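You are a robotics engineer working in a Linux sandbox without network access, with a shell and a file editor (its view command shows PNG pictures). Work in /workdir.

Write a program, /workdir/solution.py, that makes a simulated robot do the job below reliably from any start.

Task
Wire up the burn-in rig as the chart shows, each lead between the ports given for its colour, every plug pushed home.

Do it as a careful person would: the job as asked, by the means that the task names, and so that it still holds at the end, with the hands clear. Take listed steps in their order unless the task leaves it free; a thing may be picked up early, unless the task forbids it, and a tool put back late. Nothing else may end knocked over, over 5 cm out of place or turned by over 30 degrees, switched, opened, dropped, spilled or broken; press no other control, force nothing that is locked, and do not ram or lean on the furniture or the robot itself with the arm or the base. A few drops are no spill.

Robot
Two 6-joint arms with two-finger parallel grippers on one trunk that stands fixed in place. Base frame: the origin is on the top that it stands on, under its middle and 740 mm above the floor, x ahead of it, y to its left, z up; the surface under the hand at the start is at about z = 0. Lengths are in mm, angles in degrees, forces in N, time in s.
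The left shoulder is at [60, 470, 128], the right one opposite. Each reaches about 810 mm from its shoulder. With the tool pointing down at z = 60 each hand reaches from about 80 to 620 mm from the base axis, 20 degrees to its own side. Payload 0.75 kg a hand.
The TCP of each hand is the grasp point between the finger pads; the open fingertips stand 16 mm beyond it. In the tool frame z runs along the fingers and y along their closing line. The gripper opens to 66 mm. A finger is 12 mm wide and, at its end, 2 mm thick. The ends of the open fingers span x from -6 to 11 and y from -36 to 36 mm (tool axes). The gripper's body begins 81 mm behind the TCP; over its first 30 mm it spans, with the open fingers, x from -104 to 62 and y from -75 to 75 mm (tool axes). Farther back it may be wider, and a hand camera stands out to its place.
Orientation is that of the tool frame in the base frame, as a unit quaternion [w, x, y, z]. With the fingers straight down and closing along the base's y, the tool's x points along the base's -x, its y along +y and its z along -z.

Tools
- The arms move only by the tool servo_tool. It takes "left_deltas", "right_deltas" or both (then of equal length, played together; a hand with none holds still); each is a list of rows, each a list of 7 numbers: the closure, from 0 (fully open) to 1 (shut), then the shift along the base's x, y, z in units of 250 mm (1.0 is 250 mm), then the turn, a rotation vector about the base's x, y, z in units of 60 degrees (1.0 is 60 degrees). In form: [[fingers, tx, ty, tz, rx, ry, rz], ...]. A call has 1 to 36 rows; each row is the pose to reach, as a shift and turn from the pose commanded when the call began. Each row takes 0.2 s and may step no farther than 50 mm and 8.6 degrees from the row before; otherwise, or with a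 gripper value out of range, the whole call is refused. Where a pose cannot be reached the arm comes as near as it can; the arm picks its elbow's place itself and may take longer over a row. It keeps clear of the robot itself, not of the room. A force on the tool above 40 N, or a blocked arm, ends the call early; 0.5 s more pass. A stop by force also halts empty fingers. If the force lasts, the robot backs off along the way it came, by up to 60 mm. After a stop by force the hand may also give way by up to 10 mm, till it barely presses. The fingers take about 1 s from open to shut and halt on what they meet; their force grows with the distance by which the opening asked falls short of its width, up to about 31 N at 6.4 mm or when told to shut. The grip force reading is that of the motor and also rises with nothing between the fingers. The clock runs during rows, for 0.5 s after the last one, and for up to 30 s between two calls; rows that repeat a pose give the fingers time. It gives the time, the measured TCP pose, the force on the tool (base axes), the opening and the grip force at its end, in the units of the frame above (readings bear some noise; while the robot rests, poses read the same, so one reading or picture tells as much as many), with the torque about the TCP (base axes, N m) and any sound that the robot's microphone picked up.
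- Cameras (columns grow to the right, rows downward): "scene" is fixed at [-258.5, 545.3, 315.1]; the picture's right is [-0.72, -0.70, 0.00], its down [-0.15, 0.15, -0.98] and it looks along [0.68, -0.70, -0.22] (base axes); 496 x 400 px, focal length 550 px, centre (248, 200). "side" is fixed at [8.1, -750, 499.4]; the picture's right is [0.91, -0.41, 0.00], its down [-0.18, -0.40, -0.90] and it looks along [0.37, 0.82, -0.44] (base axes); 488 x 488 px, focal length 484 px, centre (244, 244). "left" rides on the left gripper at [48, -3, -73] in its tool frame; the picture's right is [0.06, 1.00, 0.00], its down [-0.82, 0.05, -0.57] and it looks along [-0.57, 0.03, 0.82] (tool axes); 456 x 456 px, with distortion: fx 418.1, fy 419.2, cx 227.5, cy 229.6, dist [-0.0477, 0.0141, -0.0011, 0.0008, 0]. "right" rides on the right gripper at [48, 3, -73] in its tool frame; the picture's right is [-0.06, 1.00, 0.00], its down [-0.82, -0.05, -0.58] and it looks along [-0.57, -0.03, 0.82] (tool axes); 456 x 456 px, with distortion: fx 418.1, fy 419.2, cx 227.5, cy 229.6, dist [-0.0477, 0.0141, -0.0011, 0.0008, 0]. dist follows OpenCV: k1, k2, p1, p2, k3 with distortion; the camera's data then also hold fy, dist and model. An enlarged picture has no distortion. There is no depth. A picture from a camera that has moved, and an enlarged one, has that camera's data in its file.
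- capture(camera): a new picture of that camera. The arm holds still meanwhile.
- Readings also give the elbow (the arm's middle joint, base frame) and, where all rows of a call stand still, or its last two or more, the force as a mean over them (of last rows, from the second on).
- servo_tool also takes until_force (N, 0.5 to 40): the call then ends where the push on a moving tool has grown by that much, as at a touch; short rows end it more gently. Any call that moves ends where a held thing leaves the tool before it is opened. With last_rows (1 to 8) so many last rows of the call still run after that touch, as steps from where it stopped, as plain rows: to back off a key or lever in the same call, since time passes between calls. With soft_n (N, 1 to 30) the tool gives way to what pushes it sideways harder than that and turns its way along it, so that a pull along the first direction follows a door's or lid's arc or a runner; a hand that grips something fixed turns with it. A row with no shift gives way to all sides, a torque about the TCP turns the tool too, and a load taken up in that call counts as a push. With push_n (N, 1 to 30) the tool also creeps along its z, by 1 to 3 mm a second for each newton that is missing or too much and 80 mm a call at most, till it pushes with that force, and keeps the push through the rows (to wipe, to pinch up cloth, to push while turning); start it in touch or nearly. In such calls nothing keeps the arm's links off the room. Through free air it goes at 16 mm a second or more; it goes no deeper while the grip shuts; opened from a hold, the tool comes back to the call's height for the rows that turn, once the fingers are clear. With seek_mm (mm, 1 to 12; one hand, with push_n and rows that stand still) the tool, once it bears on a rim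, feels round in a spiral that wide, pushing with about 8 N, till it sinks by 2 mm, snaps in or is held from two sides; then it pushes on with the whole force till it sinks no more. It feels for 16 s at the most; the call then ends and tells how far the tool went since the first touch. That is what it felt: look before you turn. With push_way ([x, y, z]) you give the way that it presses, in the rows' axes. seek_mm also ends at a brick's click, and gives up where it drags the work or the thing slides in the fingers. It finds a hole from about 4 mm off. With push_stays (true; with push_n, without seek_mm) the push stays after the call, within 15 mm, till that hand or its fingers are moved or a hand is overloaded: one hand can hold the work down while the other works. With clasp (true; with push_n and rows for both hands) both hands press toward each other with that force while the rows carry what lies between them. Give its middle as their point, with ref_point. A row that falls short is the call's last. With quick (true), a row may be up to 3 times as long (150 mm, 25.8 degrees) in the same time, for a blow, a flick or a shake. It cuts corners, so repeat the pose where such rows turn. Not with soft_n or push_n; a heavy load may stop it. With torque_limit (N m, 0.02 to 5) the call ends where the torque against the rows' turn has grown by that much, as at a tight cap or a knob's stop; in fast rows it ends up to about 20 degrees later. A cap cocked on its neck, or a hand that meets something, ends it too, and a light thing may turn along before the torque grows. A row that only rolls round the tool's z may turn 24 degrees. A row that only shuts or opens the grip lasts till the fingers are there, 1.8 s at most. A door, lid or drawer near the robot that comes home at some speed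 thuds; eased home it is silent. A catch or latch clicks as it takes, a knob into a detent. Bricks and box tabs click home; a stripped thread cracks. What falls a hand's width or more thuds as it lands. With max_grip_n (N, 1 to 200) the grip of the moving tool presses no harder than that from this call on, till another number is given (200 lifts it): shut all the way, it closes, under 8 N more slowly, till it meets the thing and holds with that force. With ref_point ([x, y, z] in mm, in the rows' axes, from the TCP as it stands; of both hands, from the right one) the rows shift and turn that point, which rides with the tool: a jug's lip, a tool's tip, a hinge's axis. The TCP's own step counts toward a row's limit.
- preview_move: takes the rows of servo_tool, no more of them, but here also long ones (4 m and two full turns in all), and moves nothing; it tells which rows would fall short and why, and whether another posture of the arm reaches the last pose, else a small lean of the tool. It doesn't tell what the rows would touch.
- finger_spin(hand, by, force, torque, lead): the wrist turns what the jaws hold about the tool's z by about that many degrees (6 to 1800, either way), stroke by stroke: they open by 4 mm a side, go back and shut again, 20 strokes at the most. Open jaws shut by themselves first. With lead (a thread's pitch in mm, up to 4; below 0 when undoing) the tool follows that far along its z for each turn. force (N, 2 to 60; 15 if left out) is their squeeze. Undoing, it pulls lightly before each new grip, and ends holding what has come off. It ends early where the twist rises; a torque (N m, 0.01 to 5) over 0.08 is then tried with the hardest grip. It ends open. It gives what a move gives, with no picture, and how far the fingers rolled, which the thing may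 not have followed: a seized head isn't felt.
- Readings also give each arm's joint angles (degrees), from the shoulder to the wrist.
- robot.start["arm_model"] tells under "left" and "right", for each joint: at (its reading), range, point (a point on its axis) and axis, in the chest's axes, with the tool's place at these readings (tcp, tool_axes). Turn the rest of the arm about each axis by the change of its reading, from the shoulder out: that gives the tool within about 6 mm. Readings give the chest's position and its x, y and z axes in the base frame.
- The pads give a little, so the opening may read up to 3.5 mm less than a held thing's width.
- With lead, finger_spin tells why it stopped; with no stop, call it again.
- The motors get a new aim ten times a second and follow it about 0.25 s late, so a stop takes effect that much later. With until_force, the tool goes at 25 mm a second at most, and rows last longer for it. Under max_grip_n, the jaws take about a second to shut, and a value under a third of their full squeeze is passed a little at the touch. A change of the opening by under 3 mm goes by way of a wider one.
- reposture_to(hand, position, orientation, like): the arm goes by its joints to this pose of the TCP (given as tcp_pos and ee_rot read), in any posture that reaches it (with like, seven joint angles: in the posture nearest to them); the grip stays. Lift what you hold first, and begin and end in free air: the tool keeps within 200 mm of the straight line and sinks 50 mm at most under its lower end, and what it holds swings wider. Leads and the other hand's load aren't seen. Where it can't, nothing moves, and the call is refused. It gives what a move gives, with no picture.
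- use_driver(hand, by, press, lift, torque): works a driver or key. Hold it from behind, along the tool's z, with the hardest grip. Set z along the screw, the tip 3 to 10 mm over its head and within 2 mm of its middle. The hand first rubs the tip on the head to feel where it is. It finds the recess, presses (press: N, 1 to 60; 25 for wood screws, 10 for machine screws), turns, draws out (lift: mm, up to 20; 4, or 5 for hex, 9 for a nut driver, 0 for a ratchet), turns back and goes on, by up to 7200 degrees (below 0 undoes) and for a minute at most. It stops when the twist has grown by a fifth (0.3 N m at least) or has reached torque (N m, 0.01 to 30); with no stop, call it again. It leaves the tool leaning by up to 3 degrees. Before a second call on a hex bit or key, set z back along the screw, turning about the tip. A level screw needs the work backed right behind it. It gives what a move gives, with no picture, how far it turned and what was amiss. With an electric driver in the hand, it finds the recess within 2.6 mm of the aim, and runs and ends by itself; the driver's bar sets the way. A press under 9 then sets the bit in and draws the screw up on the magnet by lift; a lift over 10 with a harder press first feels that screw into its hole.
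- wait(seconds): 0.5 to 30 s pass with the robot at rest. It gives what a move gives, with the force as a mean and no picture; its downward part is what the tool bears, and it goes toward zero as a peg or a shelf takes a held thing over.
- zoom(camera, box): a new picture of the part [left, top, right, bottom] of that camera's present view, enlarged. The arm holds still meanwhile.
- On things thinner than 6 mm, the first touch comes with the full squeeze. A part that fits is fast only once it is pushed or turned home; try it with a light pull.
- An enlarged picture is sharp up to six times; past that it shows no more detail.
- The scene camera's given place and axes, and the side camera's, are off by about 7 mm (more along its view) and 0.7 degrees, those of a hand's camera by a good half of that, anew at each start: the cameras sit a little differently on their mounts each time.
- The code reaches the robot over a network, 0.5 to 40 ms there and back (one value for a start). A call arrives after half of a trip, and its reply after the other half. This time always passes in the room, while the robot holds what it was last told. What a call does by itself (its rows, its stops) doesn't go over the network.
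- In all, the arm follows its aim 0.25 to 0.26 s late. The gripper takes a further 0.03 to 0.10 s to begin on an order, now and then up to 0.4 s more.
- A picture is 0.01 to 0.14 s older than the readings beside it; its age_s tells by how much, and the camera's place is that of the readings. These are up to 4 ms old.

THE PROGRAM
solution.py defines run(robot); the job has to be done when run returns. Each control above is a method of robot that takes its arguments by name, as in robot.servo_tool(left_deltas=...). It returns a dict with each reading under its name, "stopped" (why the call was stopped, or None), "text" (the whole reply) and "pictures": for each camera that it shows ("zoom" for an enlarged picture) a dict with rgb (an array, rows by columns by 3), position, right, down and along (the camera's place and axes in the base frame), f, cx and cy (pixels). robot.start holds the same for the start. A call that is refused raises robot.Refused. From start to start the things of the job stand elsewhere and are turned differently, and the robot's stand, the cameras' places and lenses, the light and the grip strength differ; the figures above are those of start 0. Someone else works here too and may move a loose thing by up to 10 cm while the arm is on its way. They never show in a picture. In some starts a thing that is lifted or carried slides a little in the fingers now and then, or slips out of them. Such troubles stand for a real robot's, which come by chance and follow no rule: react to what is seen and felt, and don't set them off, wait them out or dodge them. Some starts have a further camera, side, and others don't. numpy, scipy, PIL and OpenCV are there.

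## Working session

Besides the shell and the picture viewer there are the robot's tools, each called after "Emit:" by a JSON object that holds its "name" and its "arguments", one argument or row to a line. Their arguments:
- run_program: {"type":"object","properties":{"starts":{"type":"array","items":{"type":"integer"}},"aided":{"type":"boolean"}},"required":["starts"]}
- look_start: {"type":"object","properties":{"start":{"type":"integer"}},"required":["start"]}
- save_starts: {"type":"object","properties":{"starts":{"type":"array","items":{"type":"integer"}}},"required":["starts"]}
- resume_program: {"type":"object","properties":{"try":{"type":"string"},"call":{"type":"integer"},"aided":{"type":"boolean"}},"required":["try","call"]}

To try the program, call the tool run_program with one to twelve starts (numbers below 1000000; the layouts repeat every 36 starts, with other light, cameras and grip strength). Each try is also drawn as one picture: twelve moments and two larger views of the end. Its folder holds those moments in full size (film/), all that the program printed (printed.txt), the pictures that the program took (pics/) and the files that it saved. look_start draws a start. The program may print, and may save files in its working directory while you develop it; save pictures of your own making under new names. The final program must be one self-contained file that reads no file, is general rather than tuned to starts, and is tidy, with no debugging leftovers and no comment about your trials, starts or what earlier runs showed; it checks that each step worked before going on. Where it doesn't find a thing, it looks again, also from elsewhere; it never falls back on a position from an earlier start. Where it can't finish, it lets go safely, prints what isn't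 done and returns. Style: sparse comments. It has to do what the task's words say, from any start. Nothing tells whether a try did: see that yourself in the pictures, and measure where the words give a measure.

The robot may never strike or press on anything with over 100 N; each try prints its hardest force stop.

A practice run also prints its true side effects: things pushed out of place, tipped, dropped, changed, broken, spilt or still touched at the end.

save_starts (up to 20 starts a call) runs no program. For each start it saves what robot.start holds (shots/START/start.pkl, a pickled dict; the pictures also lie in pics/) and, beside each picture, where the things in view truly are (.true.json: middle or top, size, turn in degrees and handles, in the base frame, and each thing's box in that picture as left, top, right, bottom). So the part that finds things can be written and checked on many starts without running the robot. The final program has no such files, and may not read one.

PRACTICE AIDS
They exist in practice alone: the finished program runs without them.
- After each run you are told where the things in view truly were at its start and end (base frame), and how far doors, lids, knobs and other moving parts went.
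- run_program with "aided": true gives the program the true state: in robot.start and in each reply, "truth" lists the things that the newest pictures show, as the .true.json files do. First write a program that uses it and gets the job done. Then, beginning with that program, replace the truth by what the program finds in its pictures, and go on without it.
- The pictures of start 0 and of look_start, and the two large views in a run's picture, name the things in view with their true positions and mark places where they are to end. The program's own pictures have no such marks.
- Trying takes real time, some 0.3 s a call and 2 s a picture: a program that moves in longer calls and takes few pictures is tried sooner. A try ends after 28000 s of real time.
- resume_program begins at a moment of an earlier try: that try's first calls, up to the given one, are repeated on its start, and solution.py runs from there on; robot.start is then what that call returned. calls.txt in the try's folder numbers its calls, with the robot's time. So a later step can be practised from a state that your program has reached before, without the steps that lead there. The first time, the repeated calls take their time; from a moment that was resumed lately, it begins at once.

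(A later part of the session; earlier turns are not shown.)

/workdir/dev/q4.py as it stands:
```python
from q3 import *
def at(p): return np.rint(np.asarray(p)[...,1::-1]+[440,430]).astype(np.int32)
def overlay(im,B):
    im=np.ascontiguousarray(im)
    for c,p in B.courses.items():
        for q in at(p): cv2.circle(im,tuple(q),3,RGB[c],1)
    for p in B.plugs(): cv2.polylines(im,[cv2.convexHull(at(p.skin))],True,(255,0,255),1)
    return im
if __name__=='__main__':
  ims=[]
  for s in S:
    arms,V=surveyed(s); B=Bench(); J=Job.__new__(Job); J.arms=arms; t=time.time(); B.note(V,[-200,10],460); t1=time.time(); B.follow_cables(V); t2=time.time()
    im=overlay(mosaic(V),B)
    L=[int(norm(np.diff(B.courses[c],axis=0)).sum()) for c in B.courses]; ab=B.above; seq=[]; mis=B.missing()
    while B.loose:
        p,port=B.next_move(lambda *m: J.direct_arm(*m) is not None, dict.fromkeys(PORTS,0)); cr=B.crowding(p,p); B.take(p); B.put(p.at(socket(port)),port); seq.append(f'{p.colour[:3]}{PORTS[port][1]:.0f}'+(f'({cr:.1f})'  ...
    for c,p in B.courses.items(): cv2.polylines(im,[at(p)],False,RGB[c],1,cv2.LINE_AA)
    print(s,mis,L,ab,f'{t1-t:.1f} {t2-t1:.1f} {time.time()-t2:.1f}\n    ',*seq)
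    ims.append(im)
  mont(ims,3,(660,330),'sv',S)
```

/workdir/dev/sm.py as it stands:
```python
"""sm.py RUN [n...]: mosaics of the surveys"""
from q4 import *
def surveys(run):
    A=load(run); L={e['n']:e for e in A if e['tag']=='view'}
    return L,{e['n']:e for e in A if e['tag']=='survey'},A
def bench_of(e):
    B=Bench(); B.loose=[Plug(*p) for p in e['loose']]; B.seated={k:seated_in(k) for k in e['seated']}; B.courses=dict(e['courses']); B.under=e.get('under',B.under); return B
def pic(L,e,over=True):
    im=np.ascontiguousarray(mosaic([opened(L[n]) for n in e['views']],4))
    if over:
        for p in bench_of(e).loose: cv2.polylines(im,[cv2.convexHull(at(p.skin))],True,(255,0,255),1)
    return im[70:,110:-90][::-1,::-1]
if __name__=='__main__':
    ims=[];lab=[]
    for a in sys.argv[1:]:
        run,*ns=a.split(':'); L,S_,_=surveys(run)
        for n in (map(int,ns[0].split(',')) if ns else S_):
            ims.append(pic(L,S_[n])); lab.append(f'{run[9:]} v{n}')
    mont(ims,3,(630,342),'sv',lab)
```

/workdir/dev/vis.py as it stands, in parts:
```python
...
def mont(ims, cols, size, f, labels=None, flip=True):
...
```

Emit:
{"name": "run_program", "arguments": {
  "starts": [294121,765904,61531,185374,133897,438928,553699,291226,449521,641800,120667,677410]
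}}

```text
start 294121: the program ran to its end; ended at 1223 s after 726 calls; force stops 0; side effects: none; picture: runs/030_start294121/film.png
truly, at the start (base frame, mm): black lead middle [249.0, 37.0, 2.0]; black plug middle [361.0, 80.0, 6.0], turned -80.0 degrees; black plug middle [370.0, 35.0, 6.0], turned -80.0 degrees; red lead middle [227.0, -164.0, 2.0]; red plug middle [324.0, -108.0, 5.0], turned -57.0 degrees; red plug middle [350.0, -146.0, 5.0], turned -57.0 degrees; yellow lead middle [181.0, 158.0, 2.0]; yellow plug middle [299.0, 172.0, 5.0], turned -94.0 degrees; yellow plug middle [296.0, 126.0, 5.0], turned -94.0 degrees; blue lead middle [199.0, -233.0, 2.0]; blue plug middle [319.0, -229.0, 5.0], turned -99.0 degrees; blue plug middle [313.0, -274.0, 5.0], turned -99.0 degrees; green lead middle [226.0, -38.0, 2.0]; green plug middle [342.0, 1.0, 5.0], turned -82.0 degrees; green plug middle [348.0, -44.0, 5.0], turned -82.0 degrees; white lead middle [123.0, -248.0, 3.0]
truly, at the end (base frame, mm): black lead middle [320.0, 84.0, 14.0]; black plug middle [411.0, 170.0, 24.0], turned -88.0 degrees; black plug middle [410.0, 111.0, 24.0], turned -90.0 degrees; red lead middle [296.0, 4.0, 11.0]; red plug middle [409.0, 69.0, 24.0], turned -90.0 degrees; red plug middle [410.0, -67.0, 24.0], turned -90.0 degrees; yellow lead middle [326.0, -23.0, 18.0]; yellow plug middle [409.0, 27.0, 24.0], turned -90.0 degrees; yellow plug middle [410.0, -159.0, 24.0], turned -90.0 degrees; blue lead middle [318.0, -148.0, 12.0]; blue plug middle [409.0, -15.0, 24.0], turned -90.0 degrees; blue plug middle [410.0, -254.0, 24.0], turned -90.0 degrees; green lead middle [303.0, -202.0, 12.0]; green plug middle [413.0, -109.0, 24.0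], turned -90.0 degrees; green plug middle [414.0, -296.0, 24.0], turned -90.0 degrees; white lead middle [334.0, -209.0, 13.0]

start 765904: the program ran to its end; ended at 1210 s after 738 calls; force stops 0; side effects: none; picture: runs/030_start765904/film.png
truly, at the start (base frame, mm): black lead middle [280.0, 70.0, 2.0]; black plug middle [398.0, 89.0, 6.0], turned -92.0 degrees; black plug middle [397.0, 43.0, 6.0], turned -92.0 degrees; red lead middle [258.0, -194.0, 2.0]; red plug middle [361.0, -127.0, 5.0], turned -65.0 degrees; red plug middle [374.0, -170.0, 5.0], turned -68.0 degrees; yellow lead middle [249.0, 239.0, 2.0]; yellow plug middle [362.0, 204.0, 5.0], turned -119.0 degrees; yellow plug middle [341.0, 163.0, 5.0], turned -119.0 degrees; blue lead middle [261.0, -276.0, 2.0]; blue plug middle [368.0, -238.0, 5.0], turned -84.0 degrees; blue plug middle [386.0, -277.0, 5.0], turned -89.0 degrees; green lead middle [287.0, -47.0, 2.0]; green plug middle [407.0, -24.0, 5.0], turned -90.0 degrees; green plug middle [407.0, -70.0, 5.0], turned -90.0 degrees; white lead middle [304.0, -412.0, 2.0]
truly, at the end (base frame, mm): black lead middle [343.0, 144.0, 12.0]; black plug middle [461.0, 170.0, 24.0], turned -90.0 degrees; black plug middle [461.0, 111.0, 24.0], turned -90.0 degrees; red lead middle [352.0, -27.0, 10.0]; red plug middle [459.0, 69.0, 24.0], turned -90.0 degrees; red plug middle [460.0, -67.0, 24.0], turned -90.0 degrees; yellow lead middle [358.0, -50.0, 10.0]; yellow plug middle [459.0, 27.0, 23.0], turned -90.0 degrees; yellow plug middle [460.0, -159.0, 24.0], turned -90.0 degrees; blue lead middle [360.0, -140.0, 12.0]; blue plug middle [459.0, -15.0, 24.0], turned -90.0 degrees; blue plug middle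 [460.0, -254.0, 24.0], turned -90.0 degrees; green lead middle [362.0, -175.0, 12.0]; green plug middle [463.0, -109.0, 24.0], turned -90.0 degrees; green plug middle [464.0, -296.0, 24.0], turned -90.0 degrees; white lead middle [345.0, -267.0, 12.0]

start 61531: the program ran to its end; ended at 1047 s after 637 calls; force stops 0; side effects: none; picture: runs/030_start61531/film.png
truly, at the start (base frame, mm): black lead middle [288.0, 64.0, 3.0]; black plug middle [406.0, 88.0, 6.0], turned -89.0 degrees; black plug middle [406.0, 42.0, 6.0], turned -89.0 degrees; red lead middle [228.0, -221.0, 2.0]; red plug middle [346.0, -192.0, 5.0], turned -87.0 degrees; red plug middle [348.0, -238.0, 5.0], turned -87.0 degrees; yellow lead middle [218.0, 39.0, 2.0]; yellow plug middle [331.0, 76.0, 5.0], turned -83.0 degrees; yellow plug middle [337.0, 30.0, 5.0], turned -83.0 degrees; blue lead middle [314.0, -315.0, 2.0]; blue plug middle [432.0, -291.0, 5.0], turned -90.0 degrees; blue plug middle [433.0, -337.0, 5.0], turned -90.0 degrees; green lead middle [291.0, -93.0, 2.0]; green plug middle [409.0, -62.0, 5.0], turned -86.0 degrees; green plug middle [412.0, -108.0, 5.0], turned -86.0 degrees; white lead middle [310.0, -433.0, 2.0]
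truly, at the end (base frame, mm): black lead middle [378.0, -18.0, 19.0]; black plug middle [461.0, 70.0, 24.0], turned -90.0 degrees; black plug middle [461.0, 11.0, 24.0], turned -90.0 degrees; red lead middle [345.0, -106.0, 9.0]; red plug middle [460.0, -31.0, 24.0], turned -90.0 degrees; red plug middle [460.0, -167.0, 24.0], turned -90.0 degrees; yellow lead middle [352.0, -164.0, 13.0]; yellow plug middle [459.0, -73.0, 25.0], turned -90.0 degrees; yellow plug middle [460.0, -259.0, 24.0], turned -90.0 degrees; blue lead middle [361.0, -235.0, 10.0]; blue plug middle [459.0, -115.0, 24.0], turned -90.0 degrees; blue plug middle [460.0, -354.0, 24.0], turned -90.0 degrees; green lead middle [353.0, -301.0, 12.0]; green plug middle [464.0, -209.0, 24.0], turned -90.0 degrees; green plug middle [464.0, -396.0, 24.0], turned -90.0 degrees; white lead middle [345.0, -371.0, 11.0]

start 185374: the program ran to its end; ended at 1108 s after 697 calls; force stops 0; side effects: none; picture: runs/030_start185374/film.png
truly, at the start (base frame, mm): black lead middle [290.0, 99.0, 2.0]; black plug middle [410.0, 101.0, 6.0], turned -100.0 degrees; black plug middle [402.0, 56.0, 6.0], turned -100.0 degrees; red lead middle [254.0, -143.0, 3.0]; red plug middle [368.0, -101.0, 5.0], turned -81.0 degrees; red plug middle [375.0, -147.0, 5.0], turned -80.0 degrees; yellow lead middle [320.0, 216.0, 2.0]; yellow plug middle [437.0, 233.0, 5.0], turned -93.0 degrees; yellow plug middle [435.0, 187.0, 5.0], turned -93.0 degrees; blue lead middle [310.0, -186.0, 2.0]; blue plug middle [431.0, -191.0, 5.0], turned -98.0 degrees; blue plug middle [421.0, -235.0, 5.0], turned -104.0 degrees; green lead middle [225.0, 32.0, 2.0]; green plug middle [345.0, 9.0, 5.0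], turned -112.0 degrees; green plug middle [328.0, -33.0, 5.0], turned -112.0 degrees; white lead middle [251.0, -330.0, 2.0]
truly, at the end (base frame, mm): black lead middle [343.0, 144.0, 12.0]; black plug middle [461.0, 170.0, 24.0], turned -90.0 degrees; black plug middle [461.0, 111.0, 24.0], turned -90.0 degrees; red lead middle [346.0, -13.0, 10.0]; red plug middle [459.0, 69.0, 24.0], turned -90.0 degrees; red plug middle [460.0, -67.0, 24.0], turned -90.0 degrees; yellow lead middle [352.0, -65.0, 13.0]; yellow plug middle [459.0, 27.0, 24.0], turned -90.0 degrees; yellow plug middle [460.0, -159.0, 24.0], turned -90.0 degrees; blue lead middle [359.0, -137.0, 12.0]; blue plug middle [459.0, -15.0, 24.0], turned -90.0 degrees; blue plug middle [460.0, -254.0, 24.0], turned -90.0 degrees; green lead middle [354.0, -194.0, 10.0]; green plug middle [463.0, -109.0, 24.0], turned -90.0 degrees; green plug middle [464.0, -296.0, 24.0], turned -90.0 degrees; white lead middle [345.0, -267.0, 11.0]

start 133897: the program ran to its end; ended at 1114 s after 676 calls; force stops 0; side effects: none; picture: runs/030_start133897/film.png
truly, at the start (base frame, mm): black lead middle [257.0, -17.0, 2.0]; black plug middle [345.0, 66.0, 6.0], turned -58.0 degrees; black plug middle [369.0, 27.0, 6.0], turned -58.0 degrees; red lead middle [214.0, -143.0, 2.0]; red plug middle [331.0, -111.0, 5.0], turned -86.0 degrees; red plug middle [335.0, -157.0, 5.0], turned -86.0 degrees; yellow lead middle [300.0, 118.0, 2.0]; yellow plug middle [377.0, 208.0, 5.0], turned -52.0 degrees; yellow plug middle [407.0, 173.0, 5.0], turned -52.0 degrees; blue lead middle [236.0, -252.0, 2.0]; blue plug middle [354.0, -231.0, 5.0], turned -91.0 degrees; blue plug middle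 [354.0, -277.0, 5.0], turned -91.0 degrees; green lead middle [256.0, -83.0, 4.0]; green plug middle [364.0, -37.0, 5.0], turned -80.0 degrees; green plug middle [381.0, -76.0, 5.0], turned -82.0 degrees; white lead middle [196.0, -316.0, 2.0]
truly, at the end (base frame, mm): black lead middle [344.0, 147.0, 11.0]; black plug middle [461.0, 170.0, 24.0], turned -90.0 degrees; black plug middle [461.0, 111.0, 24.0], turned -90.0 degrees; red lead middle [346.0, -8.0, 10.0]; red plug middle [459.0, 69.0, 24.0], turned -90.0 degrees; red plug middle [460.0, -67.0, 24.0], turned -90.0 degrees; yellow lead middle [366.0, -53.0, 15.0]; yellow plug middle [459.0, 27.0, 24.0], turned -90.0 degrees; yellow plug middle [460.0, -159.0, 24.0], turned -90.0 degrees; blue lead middle [358.0, -142.0, 11.0]; blue plug middle [459.0, -15.0, 24.0], turned -88.0 degrees; blue plug middle [460.0, -254.0, 24.0], turned -90.0 degrees; green lead middle [358.0, -188.0, 11.0]; green plug middle [463.0, -109.0, 24.0], turned -90.0 degrees; green plug middle [464.0, -296.0, 24.0], turned -90.0 degrees; white lead middle [345.0, -271.0, 12.0]

start 438928: the program ran to its end; ended at 1371 s after 826 calls; force stops 0; side effects: none; picture: runs/030_start438928/film.png
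truly, at the start (base frame, mm): black lead middle [360.0, 115.0, 2.0]; black plug middle [429.0, 207.0, 6.0], turned -88.0 degrees; black plug middle [431.0, 161.0, 6.0], turned -88.0 degrees; red lead middle [229.0, -165.0, 2.0]; red plug middle [344.0, -128.0, 5.0], turned -83.0 degrees; red plug middle [351.0, -174.0, 5.0], turned -83.0 degrees; yellow lead middle [232.0, 173.0, 2.0]; yellow plug middle [351.0, 168.0, 5.0], turned -104.0 degrees; yellow plug middle [341.0, 123.0, 5.0], turned -104.0 degrees; blue lead middle [239.0, -263.0, 2.0]; blue plug middle [355.0, -230.0, 5.0], turned -85.0 degrees; blue plug middle [359.0, -276.0, 5.0], turned -85.0 degrees; green lead middle [329.0, 27.0, 3.0]; green plug middle [418.0, 84.0, 5.0], turned -122.0 degrees; green plug middle [394.0, 45.0, 5.0], turned -122.0 degrees; white lead middle [291.0, -301.0, 3.0]
truly, at the end (base frame, mm): black lead middle [381.0, 78.0, 12.0]; black plug middle [461.0, 170.0, 24.0], turned -90.0 degrees; black plug middle [461.0, 111.0, 24.0], turned -90.0 degrees; red lead middle [345.0, -5.0, 10.0]; red plug middle [459.0, 69.0, 24.0], turned -90.0 degrees; red plug middle [460.0, -67.0, 24.0], turned -90.0 degrees; yellow lead middle [352.0, -66.0, 14.0]; yellow plug middle [459.0, 27.0, 24.0], turned -90.0 degrees; yellow plug middle [460.0, -159.0, 24.0], turned -90.0 degrees; blue lead middle [359.0, -137.0, 11.0]; blue plug middle [459.0, -15.0, 24.0], turned -90.0 degrees; blue plug middle [460.0, -254.0, 24.0], turned -90.0 degrees; green lead middle [377.0, -212.0, 17.0]; green plug middle [463.0, -296.0, 24.0], turned -124.0 degrees; green plug middle [463.0, -109.0, 24.0], turned -90.0 degrees; white lead middle [349.0, -287.0, 9.0]

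start 553699: the program ran to its end; ended at 1072 s after 658 calls; force stops 0; side effects: none; picture: runs/030_start553699/film.png
truly, at the start (base frame, mm): black lead middle [291.0, 211.0, 2.0]; black plug middle [409.0, 241.0, 6.0], turned -88.0 degrees; black plug middle [407.0, 195.0, 6.0], turned -84.0 degrees; red lead middle [257.0, -40.0, 2.0]; red plug middle [376.0, -62.0, 5.0], turned -110.0 degrees; red plug middle [360.0, -103.0, 5.0], turned -119.0 degrees; yellow lead middle [236.0, 215.0, 3.0]; yellow plug middle [348.0, 254.0, 5.0], turned -84.0 degrees; yellow plug middle [354.0, 209.0, 5.0], turned -85.0 degrees; blue lead middle [297.0, -61.0, 4.0]; blue plug middle [421.0, -116.0, 5.0], turned -117.0 degrees; blue plug middle [362.0, -145.0, 5.0], turned -118.0 degrees; green lead middle [289.0, 128.0, 2.0]; green plug middle [411.0, 127.0, 5.0], turned -101.0 degrees; green plug middle [402.0, 82.0, 5.0], turned -101.0 degrees; white lead middle [278.0, -213.0, 2.0]
truly, at the end (base frame, mm): black lead middle [344.0, 194.0, 12.0]; black plug middle [461.0, 220.0, 24.0], turned -90.0 degrees; black plug middle [461.0, 161.0, 24.0], turned -90.0 degrees; red lead middle [346.0, 41.0, 9.0]; red plug middle [460.0, 119.0, 24.0], turned -90.0 degrees; red plug middle [460.0, -17.0, 24.0], turned -90.0 degrees; yellow lead middle [352.0, -15.0, 14.0]; yellow plug middle [460.0, 77.0, 24.0], turned -90.0 degrees; yellow plug middle [460.0, -109.0, 24.0], turned -90.0 degrees; blue lead middle [358.0, -84.0, 12.0]; blue plug middle [459.0, 35.0, 24.0], turned -89.0 degrees; blue plug middle [460.0, -204.0, 24.0], turned -91.0 degrees; green lead middle [370.0, -118.0, 14.0]; green plug middle [463.0, -59.0, 24.0], turned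 -90.0 degrees; green plug middle [463.0, -246.0, 24.0], turned -90.0 degrees; white lead middle [345.0, -218.0, 10.0]

start 291226: the program ran to its end; ended at 1016 s after 621 calls; force stops 0; side effects: none; picture: runs/030_start291226/film.png
truly, at the start (base frame, mm): black lead middle [287.0, 70.0, 2.0]; black plug middle [388.0, 134.0, 6.0], turned -66.0 degrees; black plug middle [405.0, 91.0, 6.0], turned -70.0 degrees; red lead middle [275.0, -47.0, 3.0]; red plug middle [391.0, -68.0, 5.0], turned -109.0 degrees; red plug middle [380.0, -112.0, 5.0], turned -112.0 degrees; yellow lead middle [240.0, 283.0, 2.0]; yellow plug middle [356.0, 261.0, 5.0], turned -112.0 degrees; yellow plug middle [340.0, 218.0, 5.0], turned -112.0 degrees; blue lead middle [229.0, -191.0, 2.0]; blue plug middle [348.0, -172.0, 5.0], turned -92.0 degrees; blue plug middle [347.0, -218.0, 5.0], turned -92.0 degrees; green lead middle [257.0, 21.0, 4.0]; green plug middle [380.0, 32.0, 5.0], turned -95.0 degrees; green plug middle [372.0, -12.0, 5.0], turned -93.0 degrees; white lead middle [246.0, -269.0, 2.0]
truly, at the end (base frame, mm): black lead middle [343.0, 195.0, 12.0]; black plug middle [461.0, 220.0, 24.0], turned -90.0 degrees; black plug middle [461.0, 161.0, 24.0], turned -90.0 degrees; red lead middle [405.0, 64.0, 24.0]; red plug middle [459.0, 119.0, 24.0], turned -90.0 degrees; red plug middle [460.0, -17.0, 24.0], turned -90.0 degrees; yellow lead middle [352.0, -17.0, 13.0]; yellow plug middle [459.0, 77.0, 24.0], turned -90.0 degrees; yellow plug middle [460.0, -109.0, 24.0], turned -90.0 degrees; blue lead middle [363.0, -93.0, 11.0]; blue plug middle [459.0, 35.0, 24.0], turned -90.0 degrees; blue plug middle [460.0, -204.0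, 24.0], turned -90.0 degrees; green lead middle [367.0, -120.0, 12.0]; green plug middle [463.0, -59.0, 24.0], turned -90.0 degrees; green plug middle [464.0, -246.0, 24.0], turned -90.0 degrees; white lead middle [345.0, -221.0, 11.0]

start 449521: the program ran to its end; ended at 1231 s after 748 calls; force stops 0; side effects: none; picture: runs/030_start449521/film.png
truly, at the start (base frame, mm): black lead middle [253.0, -6.0, 4.0]; black plug middle [356.0, 67.0, 6.0], turned -69.0 degrees; black plug middle [363.0, 17.0, 6.0], turned -59.0 degrees; red lead middle [292.0, -158.0, 3.0]; red plug middle [406.0, -114.0, 5.0], turned -81.0 degrees; red plug middle [414.0, -159.0, 5.0], turned -84.0 degrees; yellow lead middle [262.0, 166.0, 2.0]; yellow plug middle [380.0, 170.0, 5.0], turned -99.0 degrees; yellow plug middle [374.0, 125.0, 5.0], turned -99.0 degrees; blue lead middle [280.0, -180.0, 4.0]; blue plug middle [395.0, -219.0, 5.0], turned -119.0 degrees; blue plug middle [372.0, -257.0, 5.0], turned -112.0 degrees; green lead middle [277.0, -31.0, 2.0]; green plug middle [399.0, -30.0, 5.0], turned -97.0 degrees; green plug middle [390.0, -75.0, 5.0], turned -105.0 degrees; white lead middle [284.0, -393.0, 2.0]
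truly, at the end (base frame, mm): black lead middle [344.0, 145.0, 11.0]; black plug middle [461.0, 170.0, 24.0], turned -90.0 degrees; black plug middle [461.0, 111.0, 24.0], turned -89.0 degrees; red lead middle [355.0, -33.0, 11.0]; red plug middle [459.0, 69.0, 24.0], turned -89.0 degrees; red plug middle [460.0, -67.0, 24.0], turned -89.0 degrees; yellow lead middle [352.0, -67.0, 14.0]; yellow plug middle [459.0, 27.0, 24.0], turned -90.0 degrees; yellow plug middle [460.0, -159.0, 24.0], turned -90.0 degrees; blue lead middle [363.0, -143.0, 8.0]; blue plug middle [459.0, -15.0, 23.0], turned -90.0 degrees; blue plug middle [460.0, -254.0, 24.0], turned -90.0 degrees; green lead middle [359.0, -180.0, 12.0]; green plug middle [463.0, -109.0, 24.0], turned -90.0 degrees; green plug middle [464.0, -296.0, 24.0], turned -90.0 degrees; white lead middle [345.0, -267.0, 12.0]
Trying again: the fingers closed to 2.0 mm on the black plug

start 641800: the program ran to its end; ended at 1126 s after 684 calls; force stops 0; side effects: none; picture: runs/030_start641800/film.png
truly, at the start (base frame, mm): black lead middle [267.0, 151.0, 6.0]; black plug middle [366.0, 91.0, 6.0], turned -128.0 degrees; black plug middle [338.0, 55.0, 6.0], turned -128.0 degrees; red lead middle [252.0, -96.0, 2.0]; red plug middle [373.0, -89.0, 5.0], turned -91.0 degrees; red plug middle [367.0, -133.0, 5.0], turned -96.0 degrees; yellow lead middle [189.0, 124.0, 2.0]; yellow plug middle [292.0, 182.0, 5.0], turned -72.0 degrees; yellow plug middle [308.0, 139.0, 5.0], turned -72.0 degrees; blue lead middle [187.0, -218.0, 2.0]; blue plug middle [302.0, -183.0, 5.0], turned -84.0 degrees; blue plug middle [308.0, -229.0, 5.0], turned -84.0 degrees; green lead middle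 [185.0, -70.0, 3.0]; green plug middle [291.0, -6.0, 5.0], turned -70.0 degrees; green plug middle [301.0, -42.0, 5.0], turned -67.0 degrees; white lead middle [126.0, -307.0, 2.0]
truly, at the end (base frame, mm): black lead middle [333.0, 75.0, 16.0]; black plug middle [411.0, 170.0, 24.0], turned -89.0 degrees; black plug middle [411.0, 111.0, 24.0], turned -90.0 degrees; red lead middle [302.0, -25.0, 8.0]; red plug middle [409.0, 69.0, 24.0], turned -89.0 degrees; red plug middle [410.0, -67.0, 24.0], turned -90.0 degrees; yellow lead middle [326.0, -28.0, 21.0]; yellow plug middle [409.0, 27.0, 24.0], turned -90.0 degrees; yellow plug middle [410.0, -159.0, 24.0], turned -90.0 degrees; blue lead middle [308.0, -134.0, 11.0]; blue plug middle [409.0, -15.0, 24.0], turned -90.0 degrees; blue plug middle [410.0, -254.0, 24.0], turned -91.0 degrees; green lead middle [313.0, -175.0, 12.0]; green plug middle [414.0, -109.0, 24.0], turned -90.0 degrees; green plug middle [414.0, -296.0, 24.0], turned -91.0 degrees; white lead middle [295.0, -266.0, 12.0]

start 120667: the program ran to its end; ended at 1141 s after 703 calls; force stops 0; side effects: none; picture: runs/030_start120667/film.png
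truly, at the start (base frame, mm): black lead middle [275.0, 9.0, 3.0]; black plug middle [379.0, 65.0, 6.0], turned -69.0 degrees; black plug middle [395.0, 23.0, 6.0], turned -74.0 degrees; red lead middle [226.0, -180.0, 2.0]; red plug middle [343.0, -151.0, 5.0], turned -87.0 degrees; red plug middle [346.0, -197.0, 5.0], turned -87.0 degrees; yellow lead middle [210.0, 122.0, 2.0]; yellow plug middle [329.0, 116.0, 5.0], turned -104.0 degrees; yellow plug middle [318.0, 71.0, 5.0], turned -104.0 degrees; blue lead middle [288.0, -256.0, 2.0]; blue plug middle [403.0, -222.0, 5.0], turned -84.0 degrees; blue plug middle [409.0, -268.0, 5.0], turned -85.0 degrees; green lead middle [289.0, -55.0, 3.0]; green plug middle [405.0, -44.0, 5.0], turned -101.0 degrees; green plug middle [411.0, -90.0, 5.0], turned -94.0 degrees; white lead middle [290.0, -316.0, 4.0]
truly, at the end (base frame, mm): black lead middle [343.0, 93.0, 12.0]; black plug middle [461.0, 120.0, 24.0], turned -90.0 degrees; black plug middle [461.0, 61.0, 24.0], turned -90.0 degrees; red lead middle [368.0, -93.0, 18.0]; red plug middle [459.0, 18.0, 24.0], turned -89.0 degrees; red plug middle [460.0, -117.0, 24.0], turned -90.0 degrees; yellow lead middle [351.0, -119.0, 18.0]; yellow plug middle [459.0, -23.0, 24.0], turned -90.0 degrees; yellow plug middle [460.0, -209.0, 24.0], turned -90.0 degrees; blue lead middle [361.0, -190.0, 17.0]; blue plug middle [460.0, -65.0, 24.0], turned -90.0 degrees; blue plug middle [460.0, -304.0, 24.0], turned -90.0 degrees; green lead middle [371.0, -215.0, 20.0]; green plug middle [463.0, -159.0, 24.0], turned -90.0 degrees; green plug middle [463.0, -346.0, 24.0], turned -90.0 degrees; white lead middle [345.0, -316.0, 12.0]

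start 677410: the program ran to its end; ended at 876 s after 538 calls; force stops 0; side effects: none; picture: runs/030_start677410/film.png
truly, at the start (base frame, mm): black lead middle [270.0, -12.0, 3.0]; black plug middle [386.0, 17.0, 6.0], turned -90.0 degrees; black plug middle [386.0, -29.0, 6.0], turned -90.0 degrees; red lead middle [220.0, -179.0, 2.0]; red plug middle [341.0, -160.0, 5.0], turned -90.0 degrees; red plug middle [338.0, -204.0, 5.0], turned -96.0 degrees; yellow lead middle [181.0, -28.0, 2.0]; yellow plug middle [293.0, 10.0, 5.0], turned -83.0 degrees; yellow plug middle [300.0, -35.0, 5.0], turned -83.0 degrees; blue lead middle [220.0, -255.0, 2.0]; blue plug middle [331.0, -244.0, 5.0], turned -101.0 degrees; blue plug middle [343.0, -291.0, 5.0], turned -104.0 degrees; green lead middle [298.0, -115.0, 2.0]; green plug middle [415.0, -114.0, 5.0], turned -90.0 degrees; green plug middle [414.0, -160.0, 5.0], turned -90.0 degrees; white lead middle [313.0, -414.0, 2.0]
truly, at the end (base frame, mm): black lead middle [345.0, 90.0, 11.0]; black plug middle [461.0, 120.0, 24.0], turned -90.0 degrees; black plug middle [461.0, 61.0, 24.0], turned -90.0 degrees; red lead middle [347.0, -64.0, 12.0]; red plug middle [459.0, 19.0, 24.0], turned -90.0 degrees; red plug middle [460.0, -117.0, 24.0], turned -90.0 degrees; yellow lead middle [366.0, -89.0, 16.0]; yellow plug middle [459.0, -23.0, 24.0], turned -90.0 degrees; yellow plug middle [460.0, -209.0, 24.0], turned -90.0 degrees; blue lead middle [359.0, -188.0, 11.0]; blue plug middle [459.0, -65.0, 24.0], turned -90.0 degrees; blue plug middle [460.0, -304.0, 24.0], turned -90.0 degrees; green lead middle [370.0, -215.0, 16.0]; green plug middle [463.0, -159.0, 24.0],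 turned -90.0 degrees; green plug middle [463.0, -346.0, 24.0], turned -90.0 degrees; white lead middle [345.0, -319.0, 11.0]
```

```bash
cd /workdir/dev; cat > u3.py <<'EOF'
from sm import *
import glob
ims=[];lab=[]
for d in sorted(glob.glob(f'/workdir/runs/{sys.argv[1]}_*')):
    F=sorted(glob.glob(d+'/pics/*.png'),key=lambda f:int(f.split('/')[-1].split('_')[0]))[-14:]
    for k in ((8,12) if 'left' in F[0] else (4,2)):
        ims.append((cv2.imread(F[k])[110:350,108:348,::-1]*1.25).clip(0,255).astype(np.uint8)); lab.append(d.split('start')[-1])
mont(ims,6,290,'sv',lab)
EOF
python3 u3.py 030; cat ../runs/030_*/printed.txt
```

```text
Trying again: the fingers closed to 2.0 mm on the black plug
```

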